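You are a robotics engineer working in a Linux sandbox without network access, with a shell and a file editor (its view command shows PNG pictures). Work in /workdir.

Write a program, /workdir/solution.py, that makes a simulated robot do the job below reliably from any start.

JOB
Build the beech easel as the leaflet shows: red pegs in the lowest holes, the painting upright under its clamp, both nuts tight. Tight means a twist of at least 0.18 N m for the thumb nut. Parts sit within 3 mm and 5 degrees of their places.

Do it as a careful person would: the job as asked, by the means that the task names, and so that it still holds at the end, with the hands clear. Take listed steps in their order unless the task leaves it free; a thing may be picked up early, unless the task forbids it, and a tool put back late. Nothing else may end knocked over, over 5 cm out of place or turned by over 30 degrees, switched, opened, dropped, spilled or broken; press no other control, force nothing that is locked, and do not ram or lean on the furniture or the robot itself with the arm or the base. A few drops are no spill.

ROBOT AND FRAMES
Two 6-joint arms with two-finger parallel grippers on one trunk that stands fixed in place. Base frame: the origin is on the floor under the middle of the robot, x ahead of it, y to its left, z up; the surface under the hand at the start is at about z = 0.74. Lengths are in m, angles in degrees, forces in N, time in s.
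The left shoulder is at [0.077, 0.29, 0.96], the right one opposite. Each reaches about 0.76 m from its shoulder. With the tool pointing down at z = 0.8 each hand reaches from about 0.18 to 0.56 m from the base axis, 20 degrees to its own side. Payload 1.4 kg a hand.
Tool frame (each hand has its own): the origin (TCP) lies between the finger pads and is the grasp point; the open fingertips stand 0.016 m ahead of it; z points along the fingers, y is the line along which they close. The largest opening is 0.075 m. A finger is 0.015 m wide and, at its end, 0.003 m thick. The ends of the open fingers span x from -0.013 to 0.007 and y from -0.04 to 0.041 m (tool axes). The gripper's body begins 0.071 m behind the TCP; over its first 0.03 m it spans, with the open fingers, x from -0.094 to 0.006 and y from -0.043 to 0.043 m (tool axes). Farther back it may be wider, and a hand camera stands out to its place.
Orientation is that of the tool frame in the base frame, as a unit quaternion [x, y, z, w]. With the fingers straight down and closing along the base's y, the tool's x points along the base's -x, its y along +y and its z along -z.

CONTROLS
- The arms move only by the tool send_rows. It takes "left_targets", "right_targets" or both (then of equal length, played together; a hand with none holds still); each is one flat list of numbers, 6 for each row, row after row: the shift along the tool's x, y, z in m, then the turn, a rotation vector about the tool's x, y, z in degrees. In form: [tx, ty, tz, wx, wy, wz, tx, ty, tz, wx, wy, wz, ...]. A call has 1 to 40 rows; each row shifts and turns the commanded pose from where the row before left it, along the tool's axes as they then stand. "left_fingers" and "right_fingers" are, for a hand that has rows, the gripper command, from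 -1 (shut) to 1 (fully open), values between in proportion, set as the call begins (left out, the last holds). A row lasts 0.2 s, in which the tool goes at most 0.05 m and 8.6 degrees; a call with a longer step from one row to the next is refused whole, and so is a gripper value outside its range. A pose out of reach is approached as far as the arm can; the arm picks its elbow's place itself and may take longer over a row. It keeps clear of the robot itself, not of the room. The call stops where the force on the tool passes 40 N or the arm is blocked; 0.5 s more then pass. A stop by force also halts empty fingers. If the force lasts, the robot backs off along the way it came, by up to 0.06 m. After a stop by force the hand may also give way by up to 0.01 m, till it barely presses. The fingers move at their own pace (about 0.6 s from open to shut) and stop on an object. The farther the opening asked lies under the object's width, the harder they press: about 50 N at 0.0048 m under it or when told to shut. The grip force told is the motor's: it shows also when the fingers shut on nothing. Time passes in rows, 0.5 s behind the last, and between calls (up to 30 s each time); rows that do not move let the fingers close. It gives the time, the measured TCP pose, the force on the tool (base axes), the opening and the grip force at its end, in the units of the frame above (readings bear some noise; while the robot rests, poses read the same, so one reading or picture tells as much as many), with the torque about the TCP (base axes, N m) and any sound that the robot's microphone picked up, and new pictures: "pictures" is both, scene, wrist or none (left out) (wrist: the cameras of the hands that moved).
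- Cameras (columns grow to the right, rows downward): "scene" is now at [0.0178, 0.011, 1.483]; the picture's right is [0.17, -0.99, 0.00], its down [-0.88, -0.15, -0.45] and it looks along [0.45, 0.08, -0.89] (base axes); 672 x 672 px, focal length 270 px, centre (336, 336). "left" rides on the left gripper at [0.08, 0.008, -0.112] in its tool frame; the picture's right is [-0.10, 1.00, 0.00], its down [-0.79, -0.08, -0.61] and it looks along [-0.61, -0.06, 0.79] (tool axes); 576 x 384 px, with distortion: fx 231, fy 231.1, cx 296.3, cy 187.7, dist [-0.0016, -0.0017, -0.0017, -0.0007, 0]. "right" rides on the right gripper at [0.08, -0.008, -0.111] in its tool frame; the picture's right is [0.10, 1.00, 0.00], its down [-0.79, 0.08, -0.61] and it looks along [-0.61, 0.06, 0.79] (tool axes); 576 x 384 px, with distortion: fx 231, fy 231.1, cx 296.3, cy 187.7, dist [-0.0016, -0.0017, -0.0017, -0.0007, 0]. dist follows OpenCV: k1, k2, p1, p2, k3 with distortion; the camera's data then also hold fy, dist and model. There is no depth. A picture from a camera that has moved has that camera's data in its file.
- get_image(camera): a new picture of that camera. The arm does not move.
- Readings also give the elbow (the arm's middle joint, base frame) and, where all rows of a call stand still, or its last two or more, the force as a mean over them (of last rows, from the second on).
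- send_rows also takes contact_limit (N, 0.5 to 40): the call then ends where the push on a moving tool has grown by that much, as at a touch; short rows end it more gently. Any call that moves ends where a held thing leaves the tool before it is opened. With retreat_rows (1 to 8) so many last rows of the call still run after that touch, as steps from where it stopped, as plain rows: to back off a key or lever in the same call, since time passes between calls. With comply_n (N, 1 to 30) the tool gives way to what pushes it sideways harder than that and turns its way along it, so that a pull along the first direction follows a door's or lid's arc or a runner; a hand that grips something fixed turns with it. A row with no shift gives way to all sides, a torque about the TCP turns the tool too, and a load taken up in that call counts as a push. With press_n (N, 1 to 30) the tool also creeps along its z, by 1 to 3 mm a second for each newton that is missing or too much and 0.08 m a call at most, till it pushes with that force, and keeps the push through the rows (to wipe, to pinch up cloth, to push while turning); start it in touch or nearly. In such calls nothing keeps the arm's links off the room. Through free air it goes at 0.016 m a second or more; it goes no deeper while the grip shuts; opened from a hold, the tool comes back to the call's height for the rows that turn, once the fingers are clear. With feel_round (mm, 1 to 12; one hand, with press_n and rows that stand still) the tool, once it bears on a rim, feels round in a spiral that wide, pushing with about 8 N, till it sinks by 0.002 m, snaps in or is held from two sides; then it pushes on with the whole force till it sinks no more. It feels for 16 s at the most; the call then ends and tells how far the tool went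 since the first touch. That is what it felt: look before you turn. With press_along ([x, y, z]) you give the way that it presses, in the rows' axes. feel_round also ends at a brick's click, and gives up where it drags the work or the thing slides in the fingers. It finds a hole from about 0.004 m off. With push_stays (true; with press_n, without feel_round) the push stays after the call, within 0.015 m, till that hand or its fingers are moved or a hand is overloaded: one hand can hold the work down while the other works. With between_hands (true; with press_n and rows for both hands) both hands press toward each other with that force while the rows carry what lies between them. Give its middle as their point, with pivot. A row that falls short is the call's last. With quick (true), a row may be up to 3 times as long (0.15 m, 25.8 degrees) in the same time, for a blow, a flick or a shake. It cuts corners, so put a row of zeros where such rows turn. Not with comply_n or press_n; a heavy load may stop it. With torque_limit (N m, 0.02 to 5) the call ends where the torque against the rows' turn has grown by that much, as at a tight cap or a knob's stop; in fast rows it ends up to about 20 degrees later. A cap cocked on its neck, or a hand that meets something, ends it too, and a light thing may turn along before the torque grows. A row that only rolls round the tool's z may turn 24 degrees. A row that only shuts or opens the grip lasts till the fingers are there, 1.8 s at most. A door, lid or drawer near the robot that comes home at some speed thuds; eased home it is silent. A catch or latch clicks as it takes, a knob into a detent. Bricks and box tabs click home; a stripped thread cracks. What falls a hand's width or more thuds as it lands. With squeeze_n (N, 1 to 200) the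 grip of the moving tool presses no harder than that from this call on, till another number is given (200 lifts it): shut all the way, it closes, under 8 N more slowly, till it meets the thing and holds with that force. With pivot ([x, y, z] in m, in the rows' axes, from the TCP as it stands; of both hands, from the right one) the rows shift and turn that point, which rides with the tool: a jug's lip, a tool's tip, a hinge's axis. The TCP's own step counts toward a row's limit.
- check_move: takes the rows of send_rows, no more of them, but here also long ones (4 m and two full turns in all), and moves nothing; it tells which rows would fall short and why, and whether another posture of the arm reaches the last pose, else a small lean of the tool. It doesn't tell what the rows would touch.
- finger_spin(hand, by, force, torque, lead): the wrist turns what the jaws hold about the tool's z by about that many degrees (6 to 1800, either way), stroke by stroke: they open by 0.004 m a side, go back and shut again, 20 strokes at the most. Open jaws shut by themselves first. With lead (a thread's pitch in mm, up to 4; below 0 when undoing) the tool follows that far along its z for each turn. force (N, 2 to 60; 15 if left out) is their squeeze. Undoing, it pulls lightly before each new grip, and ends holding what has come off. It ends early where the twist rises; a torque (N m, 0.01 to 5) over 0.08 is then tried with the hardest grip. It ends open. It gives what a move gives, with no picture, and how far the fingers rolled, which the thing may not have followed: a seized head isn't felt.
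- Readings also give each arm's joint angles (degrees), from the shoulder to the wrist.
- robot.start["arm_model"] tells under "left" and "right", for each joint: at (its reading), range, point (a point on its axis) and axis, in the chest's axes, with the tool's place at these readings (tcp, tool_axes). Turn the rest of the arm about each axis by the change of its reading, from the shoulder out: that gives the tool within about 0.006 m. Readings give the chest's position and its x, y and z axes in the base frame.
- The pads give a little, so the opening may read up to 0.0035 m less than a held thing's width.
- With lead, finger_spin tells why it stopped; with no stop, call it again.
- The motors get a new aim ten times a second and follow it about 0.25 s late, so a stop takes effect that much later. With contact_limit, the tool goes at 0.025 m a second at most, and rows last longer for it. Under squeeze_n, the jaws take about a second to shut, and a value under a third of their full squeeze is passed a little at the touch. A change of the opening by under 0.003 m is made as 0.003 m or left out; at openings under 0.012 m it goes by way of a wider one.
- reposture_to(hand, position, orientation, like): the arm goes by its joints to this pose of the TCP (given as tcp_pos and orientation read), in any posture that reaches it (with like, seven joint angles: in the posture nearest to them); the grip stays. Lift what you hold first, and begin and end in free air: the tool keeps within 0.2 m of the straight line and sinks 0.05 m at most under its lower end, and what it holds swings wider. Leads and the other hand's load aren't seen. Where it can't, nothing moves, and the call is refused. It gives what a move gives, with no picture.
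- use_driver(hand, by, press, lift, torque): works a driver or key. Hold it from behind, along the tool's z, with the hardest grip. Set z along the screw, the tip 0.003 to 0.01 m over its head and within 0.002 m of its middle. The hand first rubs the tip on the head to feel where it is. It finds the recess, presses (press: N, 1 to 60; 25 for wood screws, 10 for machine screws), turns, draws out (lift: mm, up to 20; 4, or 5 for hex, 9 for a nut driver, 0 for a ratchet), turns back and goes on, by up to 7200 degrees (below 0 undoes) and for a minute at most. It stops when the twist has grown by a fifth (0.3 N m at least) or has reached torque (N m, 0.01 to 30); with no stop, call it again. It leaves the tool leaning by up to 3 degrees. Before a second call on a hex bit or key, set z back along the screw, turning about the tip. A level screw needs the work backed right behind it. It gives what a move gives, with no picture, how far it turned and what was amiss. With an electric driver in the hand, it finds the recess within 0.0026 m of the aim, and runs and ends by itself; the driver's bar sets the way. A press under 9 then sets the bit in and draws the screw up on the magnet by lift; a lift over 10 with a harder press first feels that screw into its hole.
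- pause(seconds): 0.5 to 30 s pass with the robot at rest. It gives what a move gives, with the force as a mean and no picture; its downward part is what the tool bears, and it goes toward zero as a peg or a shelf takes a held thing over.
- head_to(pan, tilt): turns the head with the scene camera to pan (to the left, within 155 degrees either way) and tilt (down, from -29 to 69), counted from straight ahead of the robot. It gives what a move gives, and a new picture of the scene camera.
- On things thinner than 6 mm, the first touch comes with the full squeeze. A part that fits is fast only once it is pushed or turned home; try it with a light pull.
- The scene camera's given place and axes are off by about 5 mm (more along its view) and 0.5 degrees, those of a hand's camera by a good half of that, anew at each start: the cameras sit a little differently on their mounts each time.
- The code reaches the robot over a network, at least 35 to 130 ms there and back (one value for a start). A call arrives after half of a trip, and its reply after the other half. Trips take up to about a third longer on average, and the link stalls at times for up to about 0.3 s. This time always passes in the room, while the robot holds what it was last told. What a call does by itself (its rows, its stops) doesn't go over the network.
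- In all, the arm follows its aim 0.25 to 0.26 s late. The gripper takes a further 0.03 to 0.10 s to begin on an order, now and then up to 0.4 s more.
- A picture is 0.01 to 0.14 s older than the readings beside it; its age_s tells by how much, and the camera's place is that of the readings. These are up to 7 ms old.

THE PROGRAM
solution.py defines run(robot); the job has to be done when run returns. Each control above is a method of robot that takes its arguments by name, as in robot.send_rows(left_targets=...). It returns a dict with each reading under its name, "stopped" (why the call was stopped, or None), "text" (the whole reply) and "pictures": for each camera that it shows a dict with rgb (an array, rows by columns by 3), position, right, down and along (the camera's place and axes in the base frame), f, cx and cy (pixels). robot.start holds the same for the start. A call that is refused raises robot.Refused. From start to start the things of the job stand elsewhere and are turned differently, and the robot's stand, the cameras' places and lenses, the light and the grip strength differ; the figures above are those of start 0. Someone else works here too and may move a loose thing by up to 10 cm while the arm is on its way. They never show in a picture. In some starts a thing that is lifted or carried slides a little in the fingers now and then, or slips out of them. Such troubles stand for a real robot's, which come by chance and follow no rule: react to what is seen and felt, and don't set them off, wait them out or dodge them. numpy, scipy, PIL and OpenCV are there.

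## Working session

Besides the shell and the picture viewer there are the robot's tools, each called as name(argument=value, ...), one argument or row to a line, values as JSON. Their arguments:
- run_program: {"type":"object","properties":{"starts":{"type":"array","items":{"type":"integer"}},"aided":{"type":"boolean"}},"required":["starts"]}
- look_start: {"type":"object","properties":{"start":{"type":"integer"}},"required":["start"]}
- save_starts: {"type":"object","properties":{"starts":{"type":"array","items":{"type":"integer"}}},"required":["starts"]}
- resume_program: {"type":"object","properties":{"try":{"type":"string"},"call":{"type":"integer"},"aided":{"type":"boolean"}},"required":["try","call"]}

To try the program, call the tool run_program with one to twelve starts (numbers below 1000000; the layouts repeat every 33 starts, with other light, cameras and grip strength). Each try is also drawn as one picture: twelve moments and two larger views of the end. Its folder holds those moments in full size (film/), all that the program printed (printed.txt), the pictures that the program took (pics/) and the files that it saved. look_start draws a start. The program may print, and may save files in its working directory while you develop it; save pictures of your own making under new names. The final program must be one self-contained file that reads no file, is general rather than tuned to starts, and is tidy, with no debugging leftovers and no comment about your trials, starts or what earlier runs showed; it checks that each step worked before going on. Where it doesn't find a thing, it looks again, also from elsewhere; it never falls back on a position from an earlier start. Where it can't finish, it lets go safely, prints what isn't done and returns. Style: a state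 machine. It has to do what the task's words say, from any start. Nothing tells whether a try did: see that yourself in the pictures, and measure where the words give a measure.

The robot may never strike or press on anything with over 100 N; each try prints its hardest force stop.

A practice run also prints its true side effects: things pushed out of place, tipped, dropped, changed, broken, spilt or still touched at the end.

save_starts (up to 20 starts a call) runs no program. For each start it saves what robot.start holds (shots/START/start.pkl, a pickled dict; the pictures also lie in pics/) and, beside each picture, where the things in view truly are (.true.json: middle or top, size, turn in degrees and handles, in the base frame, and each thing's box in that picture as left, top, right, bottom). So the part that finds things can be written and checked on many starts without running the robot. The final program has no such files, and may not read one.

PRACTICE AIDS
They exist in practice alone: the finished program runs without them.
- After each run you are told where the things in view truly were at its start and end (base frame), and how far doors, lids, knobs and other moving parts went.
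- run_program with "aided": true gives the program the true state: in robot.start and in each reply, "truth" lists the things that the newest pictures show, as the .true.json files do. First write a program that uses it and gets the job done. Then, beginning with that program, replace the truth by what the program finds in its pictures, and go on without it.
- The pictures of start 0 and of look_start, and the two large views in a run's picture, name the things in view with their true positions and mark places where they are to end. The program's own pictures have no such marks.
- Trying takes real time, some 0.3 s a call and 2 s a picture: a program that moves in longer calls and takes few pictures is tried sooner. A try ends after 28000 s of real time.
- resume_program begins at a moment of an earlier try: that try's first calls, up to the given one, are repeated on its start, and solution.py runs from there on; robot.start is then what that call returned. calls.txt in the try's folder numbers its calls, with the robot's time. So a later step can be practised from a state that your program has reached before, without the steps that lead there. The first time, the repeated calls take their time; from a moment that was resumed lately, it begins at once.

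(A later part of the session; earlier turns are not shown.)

```bash
cd /workdir/dev; wc -l *.py; cat builder.py
```

```text
   175 arms.py
   193 belief.py
   440 builder.py
    14 crop.py
    22 dbg.py
     3 e1.py
    33 e10.py
    20 e2.py
    71 e3.py
    69 e4.py
    93 e5.py
    18 e6.py
    17 e7.py
    17 e8.py
    29 e9.py
   149 eye.py
   263 finder.py
   116 grasps.py
   136 harness.py
    12 head.py
   155 kin.py
    32 lay.py
     6 lib.py
    12 mk.py
   165 parts.py
   409 planner.py
     5 q.py
   123 routes.py
   135 shapes.py
    17 sm.py
   190 space.py
    33 t_col.py
    46 t_find.py
    27 t_fit.py
     8 t_fit2.py
    19 t_k.py
    23 t_lag.py
    13 t_lag2.py
    10 t_lag3.py
    17 t_lag4.py
    43 t_plan.py
    16 t_site.py
    16 t_transit.py
     7 t_x.py
    22 view.py
   128 world.py
  3567 total

# ---------------------------------------------------------------- the job, as a state machine

class Builder:
    """Each state is a method that does one step and gives the next state."""

    def __init__(self, robot):
        self.world = World(robot.start)
        self.arms, self.planner, self.finder = Arms(robot, self.world), Planner(self.world), Finder(self.world)
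        self.start, self.move, self.state, self.troubles = robot.start, None, self.survey, 0
        self.route, self.engaged, self.repeats = [], False, 0

    def run(self):
        while self.state:
            self.step()

    def step(self):
        try:
            self.state = self.state()
        except Trouble as trouble:
            print(f'Trouble: {trouble}.')
            self.troubles += 1
            self.state = self.recover if self.troubles < 12 else None

    # -------- helpers

    def look(self, reply, camera):
        """Learns from the picture in a reply, and notes the loose parts that are not where they were."""
        picture = Picture(reply['pictures'][camera])
        support = self.world.look(picture, camera)
        doubtful = [part for part, share in support.items() if part.loose() and share < 0.4]
        if doubtful:
            self.finder.check(picture, camera, doubtful)
        return picture

    def watch(self, reply):
        """Learns from the working hand's picture in a reply, and from one of the hand that looks on."""
        other = OTHER[self.move.hand]
        self.look(reply, self.move.hand)
        if self.move.watched:
            self.look(self.arms.robot.get_image(camera=other), other)

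    def scan(self, reply, camera):
        """Looks, and tries to find the lost parts in the same picture."""
        picture = self.look(reply, camera)
        if camera == 'scene':
            self.finder.check(picture, camera, [part for part in self.world.parts if part.loose()], strict=True)
        while self.finder.lost() and self.finder.find(picture, camera, overturned=self.planner.site is not None):
            self.world.look(picture, camera)
        return picture

    def overview(self):
        for hand in HANDS:
            self.park(hand)
        reply = self.arms.call('head_to', pan=0, tilt=58)
        self.world.aim_head(Picture(reply['pictures']['scene']))
        return self.scan(reply, 'scene')

    def space(self, hand, opening=None):
        world, held = self.world, self.world.held(hand)
        load = carried(held.local(), part_balls(held.kind)) if held else None
        other, its = whole_arm(OTHER[hand], world.tools[OTHER[hand]].angles()), world.held(OTHER[hand])
        obstacles = self.planner.obstacles().add_part(its.kind, its.pose()) if its else self.planner.obstacles()
        return Space(hand, opening or world.opening[hand], obstacles, load, other)

    def park(self, hand):
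        if np.abs(self.world.tools[hand].angles() - parked(hand)).max() > 8:
            self.arms.travel(hand, self.space(hand), parked(hand))

    def reach(self, hand, pose, stand_off, opening=None):
        """Travels to the first of some steps back from a pose that is free and within reach."""
        space, tool = self.space(hand, opening), self.world.tools[hand]
        q = ik(hand, np.array([back(pose) for back in stand_off] + [pose]))
        good = joint_margin(q - tool.offset()) > 2
        good[good] = space.clearance(q[good]) > 0.012
        return self.arms.travel(hand, space, q[good.argmax() if good.any() else -1], opening=opening, pictures='wrist')

    # -------- states

    def survey(self):
        for hand in HANDS:
            self.world.fit(Picture(self.start['pictures'][hand]), hand, [self.world.tools[hand]]).accept()
            self.arms.rebase(hand)
        self.start = None
        self.finder.map_table(self.overview())
        return self.search if self.finder.lost() else self.settle_site

    def settle_site(self):
        if not self.planner.choose_site():
            raise Trouble('there is no place within reach to build the easel')
        return self.choose

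    def search(self):
        """Looks for the lost parts from the head, then from the hands, nearest to where they were last first."""
        if self.planner.site is not None:
            self.overview()
        views = [(hand, q) for hand in HANDS for q in lookouts(hand)]
        while self.finder.lost() and views:
            last = self.finder.lost()[0].nominal[:3, 3] * [1, 1, 0]
            hand, q = views.pop(int(np.argmin([norm(fk(*view)[:3, 3] - last) for view in views])))
            self.park(OTHER[hand])
            if self.space(hand).clearance(q[None])[0] > 0.02:
                self.scan(self.arms.travel(hand, self.space(hand), q, pictures='wrist'), hand)
        if self.finder.lost():
            raise Trouble(f'the {self.finder.lost()[0].kind.name} is not to be seen')
        if self.planner.site is None:
            self.finder.map_table(self.overview())
            return self.settle_site
        return self.choose

    def choose(self):
        kind = next((kind for kind in KINDS.values() if self.planner.open_seats(kind)), None)
        if kind is None:
            return None
        if self.finder.lost():
            return self.search
        self.move = self.planner.next_move(kind)
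        if self.move is None:
            raise Trouble(f'no way to take the {kind.name}')
        self.park(OTHER[self.move.hand])
        return self.approach

    def approach(self):
        """Brings the open hand over the part; plans anew if the part is not as expected."""
        move, hand, part = self.move, self.move.hand, self.move.part
        opening, planned = float(min(move.grasp.width + move.slack[0], FULL_OPENING)), part.pose()
        reply = self.reach(hand, self.planner.ways(planned, move.grasp)[0],
                           [lambda T: shift(z=0.04) @ T @ shift(z=-0.01), lambda T: shift(z=0.02) @ T], opening)
        for close in (False, True):
            if close:
                reply = self.arms.glide(hand, self.planner.ways(part.pose(), move.grasp)[0], pictures='wrist')
            picture = self.look(reply, hand)
            if part.found:
                self.finder.check(picture, hand, [part], strict=not close)
            if self.finder.lost():
                self.scan(reply, hand)
            distance, angle = gap(part.pose() @ move.grasp.poses, planned @ move.grasp.poses)
            if self.finder.lost() or distance > 0.03 or angle > 8:
                return self.choose
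        return self.take

    def take(self):
        move, hand, part = self.move, self.move.hand, self.move.part
        move.origin = part.pose()
        tool, grip = self.world.tools[hand], move.origin @ move.grasp.poses
        self.arms.glide(hand, grip @ shift(z=-move.grasp.overlap - 0.004), grip, stride=0.008)
        self.arms.settle(hand, grip, within(grip, (1.5, 1.5, 1.0), 1.5))
        error = twist(grip, tool.pose()) * [1, 0, 1, 0, 1, 0]
        self.arms.grip(hand, 0.0, squeeze_n=part.kind.squeeze)
        if not -0.005 < self.world.opening[hand] - move.grasp.width < 0.002:
            raise Trouble(f'the {part.kind.name} is not between the fingers')
        doubt = spread((1.2, part.kind.give, 1.2), (2.2 * part.kind.give, 2.0, 1.5 * part.kind.give))
        part.fix(tool, inv(move.grasp.poses @ twisted(error)), doubt, np.zeros(3))
        self.look(self.arms.glide(hand, shift(z=Planner.LIFT) @ tool.pose(), pictures='wrist'), hand)
        return self.lay if move.seat is None or part is self.world.sill else self.offer

    def target(self):
        move = self.move
        return move.target if move.seat is None else self.planner.easel() @ move.target

    def holding_at(self, pose):
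        """The tool's pose that puts the held part at a pose."""
        return pose @ inv(self.move.part.local())

    def lay(self):
        move, hand, part = self.move, self.move.hand, self.move.part
        self.look(self.reach(hand, self.holding_at(shift(z=0.02) @ self.target()), [lambda T: shift(z=0.015) @ T]), hand)
        self.arms.glide(hand, *[self.holding_at(shift(z=z) @ self.target()) for z in (0.01, -0.002)], stride=0.006, learn=False)
        T = part.pose()
        level = at(T[:3, 3] * [1, 1, 0]) @ rz(heading((T @ inv(self.target()))[:3, 0])) @ at(self.target()[:3, 3] * [-1, -1, 0]) @ self.target()
        if move.seat is None:
            part.lay(level, on_table(1.5, 1.5))
        else:
            part.lay(level @ inv(move.target), on_table(1.5, 1.5))
            part.seat = move.seat
        return self.release

    def socket(self):
        """The easel's frame, shifted as the parts that are to take the held one stand."""
        move, easel = self.move, self.planner.easel()
        kind, seat = move.part.kind, move.part.kind.seats[move.seat]
        point = apply(seat, kind.mouth - kind.way_in * kind.entry * (len(self.route) > 0))
        places = [apply(part.pose() @ inv(part.nominal), point) for part in self.world.parts
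                  if part.kind.name == kind.taker and (len(kind.seats) == 1 or part.seat == move.seat)]
        return at(np.mean(places, 0) - apply(easel, point)) @ easel if places else easel

    def stance(self, easel, corner, step):
        """The tool's pose for a step of a route."""
        corner = apply(self.move.part.kind.seats[self.move.seat], corner * MM)
        tilt = about(corner, twisted(np.r_[NIL, np.radians(step.tilt)]))
        return self.holding_at(easel @ at(np.array(step.offset) * MM) @ tilt @ self.move.target)

    def point(self, corner):
        """Where a corner of the held part is."""
        move = self.move
        return apply(move.part.pose() @ inv(move.target) @ move.part.kind.seats[move.seat], corner * MM)

    def offset(self, easel, corner):
        """How far a corner of the held part is from its place (mm)."""
        return apply(inv(easel @ self.move.part.kind.seats[self.move.seat]), self.point(corner)) / MM - corner

    def height(self):
        """How far the held part still has to go in (mm)."""
        kind = self.move.part.kind
        return (-self.offset(self.socket(), kind.mouths / MM) @ kind.way_in).max()

    def reach_step(self, easel, corner, step):
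        hand, way, wall = self.move.hand, np.abs(self.move.part.kind.way_in), np.abs(step.wall)
        options = {'squeeze_n': step.squeeze} if step.squeeze else {}
        tolerance = within(easel, 0.35 + 0.5 * way, 2) if step.fine else within(easel, 0.9 - 0.3 * way + 0.5 * wall, (2, 2, 0.7))
        if step.dip:
            self.arms.dip(hand, self.point(corner), (self.offset(easel, corner) - step.offset)[2] * MM)
        else:
            self.arms.settle(hand, self.stance(easel, corner, step), tolerance, self.point(corner), step.tries, **options)
        self.note(easel, corner, step)

    def note(self, easel, corner, step):
        pass

    def offer(self):
        """Chooses a route that the arm can follow and brings the part to its beginning."""
        move, hand, kind = self.move, self.move.hand, self.move.part.kind
        tool, easel, routes, costs = self.world.tools[hand], self.planner.easel(), routes_of(kind.name, move.seat), []
        space = Space(hand, self.world.opening[hand], self.planner.obstacles())
        for k, route in enumerate(routes):
            poses = np.array([self.stance(easel, stage.corner, step) for stage in route for step in stage.steps])
            cost = reach_cost(hand, poses, tool.offset())
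            if np.isfinite(cost):
                cost += room_cost(space.clearance(ik(hand, poses)).min() + 0.003)
            lever = norm(self.point(route[0].corner) - tool.pose()[:3, 3])
            costs.append(min(cost, 50) + 3 * move.tried.count(k) + lever / 0.004 + 0.1 * k)
        move.tried.append(int(np.argmin(costs)))
        self.route, self.engaged, self.repeats = list(routes[move.tried[-1]]), False, 0
        back = [at(-easel[:3, :3] @ kind.way_in * distance) for distance in (0.025, 0.012, 0.004)]
        if len(move.tried) > 1:
            return self.align
        if kind.name == 'painting':
            back = [at(easel[:3, :3] @ [0, -0.022, 0.02])] + back
        first = self.stance(easel, self.route[0].corner, self.route[0].steps[0])
        self.look(self.reach(hand, first, [lambda T, step=step: step @ T for step in back]), hand)
        return self.look_on

    def look_on(self):
        """Brings the free hand's camera to where it sees the joint from a second side."""
        move, hand, other, kind = self.move, self.move.hand, OTHER[self.move.hand], self.move.part.kind
        easel, seated = self.planner.easel(), self.holding_at(self.target())
        poses = [self.stance(easel, stage.corner, stage.steps[0]) for route in routes_of(kind.name, move.seat) for stage in route]
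        poses += [self.world.tools[hand].pose(), seated, seated @ shift(z=-0.04), at(-easel[:3, :3] @ kind.way_in * kind.entry / 2) @ seated]
        if kind.name == 'nut':
            poses += list(about(self.target()[:3, 3], rz(np.arange(-200, 60, 20))) @ seated)
        busy = np.vstack([whole_arm(hand, q) for q in ik(hand, np.array(poses)) if np.isfinite(q).all()])
        busy = busy[np.unique(np.round(busy / 0.02), axis=0, return_index=True)[1]]
        points = apply(easel @ kind.seats[move.seat], kind.mouths - kind.way_in * (kind.entry + 0.003))
        goal = self.planner.vantage(other, points, busy, easel[:3, 0] * (kind.name == 'painting'))
        if goal is not None:
            self.look(self.arms.travel(other, self.space(other), goal, pictures='wrist'), other)
            move.watched = True
        return self.align

    def align(self):
        hand, kind, stage = self.move.hand, self.move.part.kind, self.route[0]
        self.arms.rebase(hand)
        easel = self.socket()
        above = at(-easel[:3, :3] @ kind.way_in * (0 if self.engaged else 0.004)) @ self.stance(easel, stage.corner, stage.steps[0])
        self.watch(self.arms.glide(hand, above, stride=0.004, swing=1.5, pictures='wrist'))
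        return self.insert

    def insert(self):
        hand, stage, start = self.move.hand, self.route[0], self.socket()
        easel, learned = start, self.arms.learned[hand].copy()
        for step in stage.steps:
            self.reach_step(easel, stage.corner, step)
            if step.fine:
                self.watch(self.arms.robot.get_image(camera=hand))
                start = easel = self.socket()
                self.reach_step(easel, stage.corner, step)
            beyond = np.clip(self.offset(easel, stage.corner) * step.wall - 0.5, -1.5, 8)
            easel = easel @ at(beyond * step.wall * MM)
        self.arms.learned[hand] = learned
        self.world.jolt(easel[:3, 3] - start[:3, 3])
        self.watch(self.arms.grip(hand, 0.0, squeeze_n=self.move.part.kind.squeeze, pictures='wrist'))
        self.note(self.socket(), stage.corner, None)
        if self.height() < stage.below:
            self.route, self.engaged, self.repeats = self.route[1:], True, 0
            return self.align if self.route else self.screw if self.move.part.kind.name == 'nut' else self.slide
        self.repeats += 1
        return self.align if self.engaged and self.repeats < 5 else self.withdraw

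    def slide(self):
        """Takes a part down the uprights a short stretch at a time, and eases it back where it binds."""
        hand, kind, before = self.move.hand, self.move.part.kind, self.height()
        if before < 22:
            return self.seat
        easel, mouth = self.socket(), kind.mouth / MM
        stretch = 12 if kind.entry / MM - before < 45 or before < 45 or self.repeats else 22
        here, goal = [Step(-kind.way_in * height) for height in (before + 3 * (self.repeats > 0), before - stretch)]
        self.reach_step(easel, mouth, here)
        reply = self.arms.glide(hand, self.stance(easel, mouth, goal), stride=0.004, learn=False, pictures='wrist')
        self.world.jolt(NIL)
        self.watch(reply)
        self.note(self.socket(), mouth, None)
        self.repeats = 0 if self.height() < before - 0.5 * stretch else self.repeats + 1
        if self.repeats > 5:
            raise Trouble(f'the {kind.name} binds')
        return self.slide

    def seat(self):
        """Takes the entered part the rest of the way."""
        move, hand, part = self.move, self.move.hand, self.move.part
        mouth = part.kind.mouth / MM
        for push in (1.0, 2.5, 4.0):
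            easel = self.socket()
            reply = self.arms.lean(hand, self.stance(easel, mouth, HOME.get(part.kind.name, Step(NIL))), self.point(mouth),
                                   easel[:3, :3] @ part.kind.way_in * push, pictures='wrist')
            self.world.jolt(NIL)
            self.watch(reply)
            self.note(self.socket(), mouth, None)
            if self.height() < 1.8:
                part.fix(self.world.sill, move.target, part.kind.play, apply(move.target, part.kind.mouth))
                part.seat = move.seat
                return self.release
        raise Trouble(f'the {part.kind.name} does not go home')

    def arc(self, turn, height, stride):
        """Joint angles that take the hand round the stud by up to so much, as far as there is room."""
        move, hand, easel = self.move, self.move.hand, self.socket()
        tool, angles = self.world.tools[hand], steps(0, turn, stride)
        lag = heading((inv(easel) @ tool.pose())[:3, 1]) - heading((move.target @ move.grasp.poses)[:3, 1])
        move.target = move.target @ rz(lag)
        heights = shift(z=(height + PITCH * np.minimum(angles, 0) / 360) * MM)
        q = ik(hand, easel @ heights @ move.target @ rz(angles) @ move.grasp.poses)
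        other = whole_arm(OTHER[hand], self.world.tools[OTHER[hand]].angles())
        good = joint_margin(q - tool.offset()) > 4
        if good.any():
            good[good] = Space(hand, 0.04, self.planner.obstacles([move.part]), other=other).clearance(q[good]) > -0.002
        count = int(np.argmin(np.r_[True, good[1:], False]))
        move.target = move.target @ rz(angles[count - 1])
        return q[:count], abs(angles[count - 1])

    def nearly_down(self):
        return min(self.height(), THREAD - PITCH * self.move.turned / 360) < 0.75

    def screw(self):
        """One stroke. Near the thread's end it goes in short steps and presses, so that the easel does not turn along."""
        move, hand, late = self.move, self.move.hand, self.nearly_down()
        self.arms.grip(hand, 0.0, squeeze_n=60 if late else 12)
        if self.world.opening[hand] < move.grasp.width - 0.004:
            raise Trouble('the nut is not on its stud')
        way, angle = self.arc(-200, self.height(), 4 if late else 7.5)
        way, move.turned = np.vstack([way[:1], way[:1], way]), move.turned + angle
        aims = np.array(self.arms.lead(hand, way)[0])
        push = np.array([self.arms.beyond(hand, q, -UP * min(k + 1, 3) / 3) for k, q in enumerate(way)])
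        for rows in np.array_split(np.arange(len(way)), len(way) // 3 if late else 1):
            reply = self.arms.send(hand, aims[rows] + push[rows] * (14 + 4 * move.loaded if late else 3))
            twist_felt = reply[hand + '_wrist_torque'][2]
            move.loaded = move.loaded + 1 if twist_felt > 0.18 else 0
            self.tell(reply, late)
            if twist_felt > TIGHT or move.loaded > 3:
                return self.tight
        if move.turned > 3600 or angle < 20:
            raise Trouble('the nut does not run down')
        return self.regrip

    def tell(self, reply, late):
        pass

    def regrip(self):
        """Lets go of the nut and turns the hand back for the next stroke."""
        move, hand, part = self.move, self.move.hand, self.move.part
        tool, height = self.world.tools[hand], float(np.clip(self.height(), 0, 6))
        self.arms.relax(hand)
        part.fix(self.world.sill, shift(z=height * MM) @ move.target, spread((1.5, 1.5, 0.8), (0.5, 0.5, 0)))
        part.seat = move.seat
        self.world.jolt(NIL)
        self.arms.grip(hand, move.grasp.width + 0.013)
        self.watch(self.arms.follow(hand, self.arc(200, height, 7.5)[0], pictures='wrist'))
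        seated = self.socket() @ shift(z=float(np.clip(self.height(), 0, 6)) * MM) @ move.target
        self.arms.settle(hand, seated @ move.grasp.poses, within(seated, 1.2, 1.5), tries=2)
        part.fix(tool, inv(tool.pose()) @ seated, spread((1, 0.3, 0.7), (0.5, 0.5, 0)))
        part.seat = None
        return self.screw

    def tight(self):
        move, part = self.move, self.move.part
        height = self.height()
        self.arms.relax(move.hand)
        self.world.swivel(self.point(NIL), 6)
        part.fix(self.world.sill, move.target, part.kind.play)
        part.seat = move.seat
        if height > 1.5:
            raise Trouble('the nut jams on its stud')
        return self.release

    def withdraw(self):
        hand, kind, easel = self.move.hand, self.move.part.kind, self.socket()
        rise = kind.entry + 0.01 - self.height() * MM
        self.arms.glide(hand, at(-easel[:3, :3] @ kind.way_in * rise) @ self.world.tools[hand].pose(), stride=0.004, learn=False)
        if len(self.move.tried) >= max(6, 2 * len(routes_of(kind.name, self.move.seat))):
            raise Trouble(f'the {kind.name} does not go in')
        return self.offer

    def release(self):
        move, hand = self.move, self.move.hand
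        tool = self.world.tools[hand]
        self.arms.relax(hand)
        self.arms.grip(hand, float(min(move.grasp.width + move.slack[1], FULL_OPENING)))
        self.look(self.arms.glide(hand, tool.pose() @ shift(z=-move.grasp.overlap - 0.008), stride=0.01, pictures='wrist'), hand)
        return self.choose

    def recover(self):
        """Frees the hand after trouble: a part that is still held is laid back where it came from."""
        move = self.move
        if move is None:
            return self.search
        hand, part = move.hand, move.part
        tool = self.world.tools[hand]
        self.arms.rebase(hand)
        if self.world.held(hand) and self.world.opening[hand] > move.grasp.width - 0.005:
            if move.tried and self.engaged:
                part.fix(self.world.sill, move.target, part.kind.play, apply(move.target, part.kind.mouth))
                part.seat = move.seat
                return self.release
            self.planner.failed.append((hand, move.origin @ move.grasp.poses))
            self.look(self.arms.glide(hand, shift(z=0.015) @ tool.pose(), pictures='wrist'), hand)
            move.target, move.seat, move.slack = move.origin, None, (move.slack[0],) * 2
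            return self.lay
        if self.world.held(hand):
            part.lay(part.pose(), on_table(20, 20))
            part.found = False
        elif part.seat is None:
            self.planner.failed.append((hand, part.pose() @ move.grasp.poses))
        self.arms.grip(hand, float(min(move.grasp.width + move.slack[0], FULL_OPENING)))
        if self.space(hand).clearance(tool.angles()[None])[0] < 0.008:
            self.arms.glide(hand, tool.pose() @ shift(z=-0.03))
        self.move = None
        return self.search


def run(robot):
    Builder(robot).run()
```

```bash
cd /workdir/dev; cat planner.py
```

```text
# ---------------------------------------------------------------- what to move next, and how

@dataclass
class Move:
    """One part taken by one hand and put in a seat (target in the easel's frame) or on the table.

    The closing fingers turn the part by `swing`. A part that is out of reach is raked nearer instead.
    """
    cost: float
    part: Part
    hand: str
    grasp: Grasps
    slack: tuple
    swing: np.ndarray
    target: np.ndarray
    seat: int = None
    raked: bool = False
    origin: np.ndarray = None
    watched: bool = False
    misses: int = 0
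    turned: float = 0.0
    loaded: int = 0
    tried: list = field(default_factory=list)


def cheapest(moves):
    return min(filter(None, moves), key=lambda move: move.cost, default=None)


def parked(hand):
    side = SIDE[hand]
    return ik(hand, at(SHOULDER[hand] * [1, 1, 0]) @ rz(70 * side) @ shift(0.24, 0, 1.0) @ DOWN)


def lookouts(hand):
    """Joint angles from which a hand's camera sees a good piece of the table."""
    poses = [at(SHOULDER[hand] * [1, 1, 0]) @ rz(azimuth * SIDE[hand]) @ shift(radius, 0, 0.92) @ ry(pitch) @ DOWN
             for radius, pitch in ((0.27, 8), (0.42, -5)) for azimuth in (-45, -15, 15, 40)]
    return ik(hand, np.array(poses))


def best_few(cost, count, within=3.0):
    """Some of the cheap options, the cheapest first."""
    order = np.argsort(cost)[:(cost < cost.min(initial=1e6) + within).sum()]
    return order[np.unique((np.linspace(0, 1, count) ** 2 * (len(order) - 1)).astype(int))] if len(order) else order


class Planner:
    FOOTPRINT = np.array([[[-100, 100], [-14, 14], [0, 60]], [[-85, 85], [-123, 30], [0, 60]],
                          [[-26, 26], [-169, -123], [0, 60]]]) * MM
    SLACKS = np.array([0.028, 0.016, 0.009])
    ELBOW_ROOM = 0.03
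    LIFT = 0.035
    DETOUR, DEAD_END = 1.5, 30.0

    def __init__(self, world):
        self.world, self.site, self.failed = world, None, []

    def easel(self):
        return self.site if self.world.sill.seat is None else self.world.sill.pose()

    def offset(self, hand):
        return self.world.tools[hand].offset()

    def loose(self, kind=None):
        return [part for part in self.world.parts if part.loose() and kind in (None, part.kind)]

    def open_seats(self, kind):
        taken = [part.seat for part in self.world.parts if part.kind is kind]
        return [seat for seat in range(len(kind.seats)) if seat not in taken]

    def obstacles(self, without=()):
        obstacles = Obstacles()
        obstacles.boxes += self.world.furniture.boxes
        for part in self.world.parts:
            if part.found and part not in without and not isinstance(part.parent, Tool):
                obstacles.add_part(part.kind, part.pose(), part)
        return obstacles

    def obstacles_then(self, kind, without=()):
        """The obstacles as they will be when it is the turn of a kind of part."""
        earlier = ORDER[:ORDER.index(kind)]
        obstacles = self.obstacles([part for part in self.loose() if part.kind in earlier] + list(without))
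        for other in earlier:
            for seat in self.open_seats(other):
                obstacles.add_part(other, self.easel() @ other.seats[seat])
        return obstacles

    def room(self, hand, poses, width, obstacles, slacks=SLACKS):
        """The cost of the room that arm and hand have along some ways (n, k, 4, 4), and the best opening."""
        q, other = ik(hand, poses), whole_arm(OTHER[hand], parked(OTHER[hand]))
        cost = np.full((len(slacks), len(poses)), np.inf)
        for k, w in itertools.product(range(len(slacks)), np.unique(width)):
            which = (width == w) & (cost.min(0) > 0.3 * k)
            if which.any():
                space = Space(hand, min(w + slacks[k], FULL_OPENING), obstacles, other=other)
                room = space.clearance(q[which].reshape(-1, 6), 2.0).reshape(which.sum(), -1).min(1)
                cost[k, which] = room_cost(room) + 0.3 * k
        return cost.min(0), slacks[cost.argmin(0)]

    def ways(self, T, grasps):
        """The tool's poses on the way to a part on the table, at it, and lifted."""
        grip = T @ grasps.poses
        return np.stack([grip @ shift(z=-grasps.overlap - 0.012), grip, shift(z=self.LIFT) @ grip], -3)

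    def swings(self, part, grasps):
        """The turns (in its frame) that a part may make as it is gripped, with their costs: none first, then some."""
        kind, T = part.kind, part.pose()
        if kind.round:
            yield kind.spins[:, None] @ np.tile(SAME, (len(grasps.cost), 1, 1)), 0.0
            return
        others, balls = self.obstacles([part]), part_balls(kind, 0.02)
        for angles in ([0], [-10, 10], [-20, 20], [-35, 35])[:4 if kind.name == 'peg' else 3]:
            poses = about((T @ grasps.poses)[:, :3, 3], rz(np.array(angles))[:, None]) @ T
            room = others.clearance(carried(poses.reshape(-1, 4, 4), balls)).reshape(poses.shape[:2]) if any(angles) else FAR
            yield inv(T) @ poses, np.where(room > 0.003, angles[-1] / 4, np.inf)

    def picks(self, part, hand, obstacles):
        """For each grasp of a loose part: its cost, the opening, and how the part swings."""
        T = part.pose()
        grasps = grasps_of(part.kind.name, upward_axis(T))
        for swings, cost in self.swings(part, grasps):
            ways = self.ways(T @ swings, grasps)
            cost, slack = cost + reach_cost(hand, ways, self.offset(hand)), np.zeros(ways.shape[:2])
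            which = np.isfinite(cost)
            if which.any():
                room, slack[which] = self.room(hand, ways[which][:, :2], grasps.width[np.nonzero(which)[1]], obstacles)
                cost[which] += room
            for failed_hand, tool in self.failed:
                distance, angle = gap(ways[:, :, 1], tool)
                cost += 2.0 * ((failed_hand == hand) & (distance < 0.015) & (angle < 12))
            if np.isfinite(cost).any():
                break
        best = cost.argmin(0), np.arange(len(grasps.cost))
        return cost[best], slack[best], swings[best]

    def arm_cost(self, kind, seat, hand, easel, poses):
        """How hard it is for an arm to follow the ways (n, k, 4, 4) of some fittings, and one of the routes."""
        ways, offset = easel @ poses, self.offset(hand)
        tilted = np.min([reach_cost(hand, easel @ (moves @ poses[:, 2:3]), offset) for moves in tilts_of(kind.name, seat)], 0)
        if kind.name == 'nut':
            tilted = np.minimum(tilted, 3)
        return np.maximum(reach_cost(hand, ways, offset), tilted) + span_cost(hand, ways[..., 2, :, :]) * (kind.entry > 0)

    def fits(self, kind, up, seat, hand, obstacles, count=200):
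        """The fittings that an arm can do where the easel is, with their costs."""
        fittings, easel = fittings_of(kind.name, up, seat, hand), self.easel()
        cost = fittings.cost + self.arm_cost(kind, seat, hand, easel, fittings.poses)
        room, order = np.full(len(cost), np.inf), np.argsort(cost)[:np.isfinite(cost).sum()]
        for first in range(0, len(order), count):
            which = order[first:first + count]
            width = grasps_of(kind.name, up).width[fittings.grasp[which]]
            room[which] = self.room(hand, easel @ fittings.poses[which], width, obstacles, self.SLACKS[1:])[0]
            if np.isfinite(room).any() or first > 200:
                break
        return fittings, cost + room

    # -------- where the easel is built

    def choose_site(self):
        """Finds where the easel is best built: every seat within easy reach, few loose parts in the way."""
        x, y, yaw = [a.ravel() for a in np.meshgrid(np.arange(0.25, 0.56, 0.01), np.arange(-0.42, 0.43, 0.02),
                                                    np.arange(0, 360, 10.0))]
        sites = shift(x, y, TABLE_Z) @ rz(yaw) @ shift(y=-POSTS_Y * MM)
        outline = apply(sites, np.vstack([corners(box.ravel()) for box in self.FOOTPRINT]))
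        sites = sites[self.world.table_room(outline).min(1) > 0.018]
        cost = sum(np.minimum(*[self.rough_cost(kind, seat, hand, sites) for hand in HANDS])
                   for kind in ORDER[1:] for seat in range(len(kind.seats)))
        sites, cost = sites[np.argsort(cost)[:1500]], np.sort(cost)[:1500]
        area = Obstacles().add(SAME, self.FOOTPRINT)
        crowding = sum(0.4 * (area.clearance(carried(inv(sites) @ part.pose(), part_balls(part.kind, 0.03))) < self.ELBOW_ROOM)
                       for part in self.world.parts[1:])
        rated = []
        for k in np.argsort(cost + crowding):
            if all(np.dot(gap(sites[k], site), [30, 0.06]) > 1 for _, site in rated):
                self.site = sites[k]
                rated.append(((self.site_cost() + cost[k]) / 2 + crowding[k], self.site))
            if np.isfinite([total for total, _ in rated]).sum() > 5 or len(rated) > 60:
                break
        total, site = min(rated, key=lambda rating: rating[0], default=(np.inf, None))
        self.site = site if np.isfinite(total) else None
        return self.site is not None

    def rough_cost(self, kind, seat, hand, sites):
        """The cost of reaching a seat at many sites, from a table by distance and turn as seen from the shoulder."""
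        fittings, shoulder = fittings_of(kind.name, upward_axis(kind.rest), seat, hand), SHOULDER[hand] * [1, 1, 0]
        some = best_few(fittings.cost, 40, 5.0)
        grid = (at(shoulder) @ shift(np.arange(0.16, 0.67, 0.02)[:, None], 0, TABLE_Z) @ rz(np.arange(-180, 181, 10.0))
                @ shift(y=-POSTS_Y * MM))
        table = (self.arm_cost(kind, seat, hand, grid[:, :, None, None], fittings.poses[some]) + fittings.cost[some]).min(2)
        posts = apply(sites, Y * POSTS_Y * MM) - shoulder
        cells = (norm(posts[:, :2]) - 0.16) / 0.02, (heading(sites[:, :3, 0]) - heading(posts) + 180) % 360 / 10
        return map_coordinates(np.minimum(table, 20), cells, order=1, cval=20)

    def site_cost(self):
        total = 0.0
        for kind in sorted(ORDER[1:], key=lambda kind: kind.name not in ('peg', 'ledge', 'upright')):
            obstacles = self.obstacles_then(kind, self.loose())
            for seat in range(len(kind.seats)) if np.isfinite(total) else ():
                total += min(self.fits(kind, upward_axis(kind.rest), seat, hand, obstacles, 25)[1].min(initial=np.inf)
                             for hand in HANDS)
        return total

    # -------- where the free hand looks on from

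    def vantage(self, hand, points, busy, blind):
        """Joint angles from which a hand's camera sees some points well, and from another side than the other does.

        Along `blind`, if that is a direction, the other camera tells nothing.
        """
        world = self.world
        azimuth, elevation, away, roll = [a.ravel() for a in np.meshgrid(
            np.arange(0, 360, 12.0), (12, 24, 36, 50), (0.17, 0.2, 0.24, 0.29, 0.35, 0.42), (-70, -35, 0, 35, 70))]
        eyes = at(points.mean(0)) @ rz(azimuth) @ rx(90 + elevation) @ shift(z=-away) @ rz(roll) @ rx(-18)
        q = ik(hand, eyes @ inv(world.cameras[hand].local()))
        keep = joint_margin(q - self.offset(hand)) > 5
        q, eyes = q[keep], eyes[keep, :3, 3]
        things = [thing[:2] for thing in world.scenery()]

        def sharpness(eye):
            sight = points - eye
            clear = cast(things, eye, unit(sight))[0] > norm(sight) - 0.002
            on_way = eye + sight[:, None] * np.linspace(0, 1, 12)[:, None]
            clear &= Space.apart(np.pad(on_way, ((0, 0), (0, 0), (0, 1))), limbs) > 0.01
            across = np.eye(3) - 0.98 * unit(sight)[:, :, None] * unit(sight)[:, None]
            return across * (np.where(clear, 1, 0.15) / np.square(norm(sight)))[:, None, None]

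        limbs = arm_balls(link_frames(OTHER[hand], world.tools[OTHER[hand]].angles()))
        sighted = np.eye(3) - 0.95 * np.outer(blind, blind)
        first = sighted @ sharpness(world.cameras[OTHER[hand]].pose()[:3, 3]) @ sighted
        free = Space(hand, world.opening[hand], self.obstacles(), other=busy).clearance(q) > 0.022
        doubt = [np.trace(np.linalg.inv(first + sharpness(eye)), axis1=1, axis2=2).sum() for eye in eyes[free]]
        return q[free][np.argmin(doubt)] if doubt else None

    # -------- the next move

    def next_move(self, kind):
        """The next move toward filling a seat of this kind, or None."""
        for part in filter(self.intrudes, self.loose()):
            move = self.aside(part) or self.unblock(part)
            if move:
                return move
        parts = self.loose(kind)
        ideal, balls = min((self.ideal(part) for part in parts), key=lambda option: option[0])
        direct = cheapest(map(self.direct, parts))
        if direct and direct.cost < ideal + 2 * self.DETOUR:
            return direct
        move = cheapest([direct] + [self.aside(part) for part in parts])
        if not move or move.cost > ideal + 4 * self.DETOUR:
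            cleared = self.clear(balls, parts)
            move = cleared or (move if move and move.cost < self.DEAD_END else cheapest(map(self.unblock, parts)) or move)
        return move

    def intrudes(self, part):
        """Whether a loose part lies where the easel is to stand, or so near that it could not be taken later."""
        balls = carried(part.pose()[None], part_balls(part.kind))
        if part is self.world.sill or not self.open_seats(KINDS['upright']):
            return False
        if Obstacles().add(self.easel(), self.FOOTPRINT).clearance(balls)[0] < self.ELBOW_ROOM - 0.01:
            return True
        if Obstacles().add(self.easel(), self.FOOTPRINT + [-0.06, 0.06]).clearance(balls)[0] >= FAR:
            return False
        now, later = self.obstacles([p for p in self.loose() if p is not part]), self.obstacles_then(part.kind, [p for p in self.loose() if p is not part])
        return (all(self.picks(part, hand, later)[0].min() > 4 for hand in HANDS)
                and any(self.picks(part, hand, now)[0].min() < 2.5 for hand in HANDS))

    def ideal(self, part):
        """The least cost of fitting a part if no loose part were in the way, and the room that this takes."""
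        kind, up, best = part.kind, upward_axis(part.pose()), (np.inf, None)
        for hand, seat in itertools.product(HANDS, self.open_seats(kind)):
            fittings, cost = self.fits(kind, up, seat, hand, self.obstacles(self.loose()), 25)
            if cost.min(initial=np.inf) < best[0]:
                best = cost.min(), self.swept(hand, self.easel() @ fittings.poses[cost.argmin()])
        return best

    @staticmethod
    def swept(hand, poses):
        return carried(poses, hand_balls(hand, 0.05)).reshape(-1, 4)

    def clear(self, balls, kept):
        """A move that takes some loose part out of the room that the hand needs."""
        blockers = [] if balls is None else self.obstacles(kept).touched(balls[None], 0.008)
        return cheapest(self.aside(part, balls) for part in blockers if part in self.loose())

    def unblock(self, part):
        """A move that makes a part easier to take: a neighbour is put aside, or it is raked nearer."""
        T, fixed = part.pose(), self.obstacles([other for other in self.loose() if other is not part])
        grasps, moves = grasps_of(part.kind.name, upward_axis(T)), []
        for hand in HANDS:
            cost, _, swings = self.picks(part, hand, fixed)
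            for k in best_few(cost + grasps.cost, 3) if not any(moves) else ():
                moves.append(self.clear(self.swept(hand, self.ways(T @ swings[k], grasps[k])), [part]))
        return cheapest(moves) or self.rake(part)

    def direct(self, part):
        """The cheapest move of a part straight into a seat, or None."""
        kind, up, moves = part.kind, upward_axis(part.pose()), []
        for hand in HANDS:
            pick, slack, swings = self.picks(part, hand, self.obstacles())
            for seat in self.open_seats(kind) if np.isfinite(pick).any() else ():
                fittings, cost = self.fits(kind, up, seat, hand, self.obstacles([part]))
                total = cost + pick[fittings.grasp]
                if np.isfinite(total).any():
                    k = total.argmin()
                    g = fittings.grasp[k]
                    moves.append(Move(total[k], part, hand, grasps_of(kind.name, up)[g], (slack[g], fittings.slack[k]), swings[g],
                                      kind.seats[seat] @ kind.spins[fittings.spin[k]], seat))
        return cheapest(moves)

    def free_places(self, part, avoid):
        """Poses on the table where a part could be laid, and how crowded each is."""
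        kind, up = part.kind, upward_axis(part.pose())
        x, y, yaw = [a.ravel() for a in np.meshgrid(np.arange(0.22, 0.6, 0.025), np.arange(-0.58, 0.59, 0.025),
                                                    np.arange(0, 360, 20.0) if not kind.round else [0])]
        places = shift(x, y) @ rz(yaw) @ resting(kind, up)
        places = places[self.world.table_room(apply(places, corners(np.c_[kind.shape.lo, kind.shape.hi].ravel()))).min(1) > 0.015]
        balls = carried(places, part_balls(kind, 0.025))
        site = Obstacles().add(self.easel(), self.FOOTPRINT).clearance(balls)
        room = np.minimum(self.obstacles([part]).clearance(balls), site - self.ELBOW_ROOM + 0.012)
        keep = room > 0.016
        if avoid is not None:
            low = avoid[avoid[:, 2] < TABLE_Z + kind.shape.hi[2] + 0.04]
            low = np.vstack([low[::len(low) // 150 + 1], avoid[:1]])
            keep[keep] = Obstacles().add_part(kind, SAME).clearance(carried(inv(places[keep]), low)) > 0.02
        return places[keep], np.square(np.maximum(0.038 - room[keep], 0) / 0.016)

    def onward(self, part, places, obstacles):
        """For places on the table and each hand: some ways to take the part from there to a seat, costed by reach."""
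        kind, up = part.kind, upward_axis(part.pose())
        grasps, options = grasps_of(kind.name, up), []
        spins = kind.spins[::3] if kind.round else SAME[None]
        for hand in HANDS:
            by_grasp = np.full(len(grasps.cost), np.inf)
            for seat in self.open_seats(kind):
                fittings, cost = self.fits(kind, up, seat, hand, obstacles, 80)
                np.minimum.at(by_grasp, fittings.grasp, cost)
            some = best_few(by_grasp, 12)
            if len(some):
                ways = self.ways((places[:, None] @ spins)[:, :, None], grasps[some]).reshape(len(places), -1, 3, 4, 4)
                cost = reach_cost(hand, ways, self.offset(hand)) + np.tile(by_grasp[some], len(spins))
                options.append((hand, ways, np.tile(grasps.width[some], len(spins)), cost))
        return options

    def aside(self, part, avoid=None):
        """A move to a free place on the table, costed together with the best move from there into a seat."""
        kind, T = part.kind, part.pose()
        if part.moves >= 5:
            return None
        grasps, (places, crowding) = grasps_of(kind.name, upward_axis(T)), self.free_places(part, avoid)
        others, later, lay = self.obstacles([part]), self.obstacles_then(kind, [part]), []
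        for hand in HANDS:
            pick, slack, swings = self.picks(part, hand, self.obstacles())
            some = best_few(pick + grasps.cost, 14)
            if len(some) and len(places):
                cost = reach_cost(hand, self.ways(places[:, None], grasps[some]), self.offset(hand)) + pick[some] + grasps.cost[some]
                lay.append((hand, grasps[some], slack[some], swings[some], 0.3 * cost))
        there = np.min([cost.min(1) for *_, cost in lay] + [np.full(len(places), np.inf)], 0)
        keep = np.nonzero(np.isfinite(there))[0]
        if not len(keep):
            return None
        places, there = places[keep], there[keep]
        toll = self.DETOUR * (1 + part.moves) + crowding[keep] + norm(places[:, :3, 3] - T[:3, 3])
        onward = self.onward(part, places, later)
        halfway = self.DEAD_END + 30 * norm(places[:, :2, 3] - [0.38, self.easel()[1, 3] / 2])
        hope = toll + there + np.min([cost.min(1) for *_, cost in onward] + [halfway], 0)
        best = None
        for n, i in enumerate(np.argsort(hope)[:300]):
            if best and (best.cost < hope[i] + 0.5 or n > 40 and best.cost < self.DEAD_END):
                break
            then = halfway[i]
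            for hand, ways, width, cost in onward:
                which = np.isfinite(cost[i])
                if which.any():
                    then = min(then, (cost[i, which] + self.room(hand, ways[i, which], width[which], later)[0]).min())
            for hand, chosen, slack, swings, cost in lay:
                which = np.nonzero(np.isfinite(cost[keep[i]]))[0]
                if len(which) and toll[i] + there[i] + then < (best.cost if best else np.inf):
                    room, release = self.room(hand, self.ways(places[i], chosen[which]), chosen.width[which], others, self.SLACKS[1:])
                    total = toll[i] + cost[keep[i], which] + room + then
                    k, g = total.argmin(), which[total.argmin()]
                    if np.isfinite(total[k]):
                        best = cheapest([best, Move(total[k], part, hand, chosen[g], (slack[g], release[k]), swings[g], places[i])])
        return best

    def rake(self, part):
        """A move that lays the shut fingers over a lying part and draws it nearer, or None."""
        T, shape, moves = part.pose(), part.kind.shape, []
        flat = at(part.middle() * [1, 1, 0]) @ rz(heading(T[:3, int(abs(T[2, 0]) > 0.7)]))
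        others, balls = self.obstacles([part]), part_balls(part.kind, 0.02)
        pitch, roll = [a.ravel() for a in np.meshgrid((20, 30, 38, 45, 50), (0, -60, 60, -90, 90))]
        for hand, axes, pull in itertools.product(HANDS, flat @ rz(np.arange(0, 360, 90)), (0.05, 0.09)):
            away, back = flat[:2, 3] - SHOULDER[hand][:2], at(-pull * axes[:3, 0])
            far, half, top = apply(inv(axes) @ T, corners(np.c_[shape.lo, shape.hi].ravel())).max(0)
            gain = norm(away) - norm(away + back[:2, 3])
            if gain < 0.4 * pull or top > TABLE_Z + 0.04 or part.moves >= 5:
                continue
            blocked = others.clearance(carried(line(T, back @ T, 0.01), balls)).min() < 0.003
            for reach, toll in ((far + 0.014, 0), (far + 0.006, 1), (0.0, 3))[:3 if far > 0.02 else 2]:
                tip = at(apply(axes, (reach, 0, top + 0.004))) @ rz(heading(away))
                tools = tip @ ry(-pitch) @ DOWN @ rz(roll) @ shift(z=-0.016)
                ways = np.stack([tools @ shift(z=-0.02), shift(z=-0.008) @ tools, back @ tools], 1)
                cost = 0.3 * reach_cost(hand, ways, self.offset(hand)) + pitch / 25 + toll + 5 * blocked - 40 * gain + 0.05 / half
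                which = np.nonzero(np.isfinite(cost))[0]
                if len(which):
                    cost = cost[which] + self.room(hand, ways[which], np.zeros(len(which)), others, np.zeros(1))[0]
                    grasp = Grasps(inv(T) @ tools[which[cost.argmin()]], 0.0, 0.008, 0.0)
                    moves += [Move(cost.min(), part, hand, grasp, (0, 0), SAME, back @ T, raked=True)] * int(cost.min() < np.inf)
        return cheapest(moves)
```

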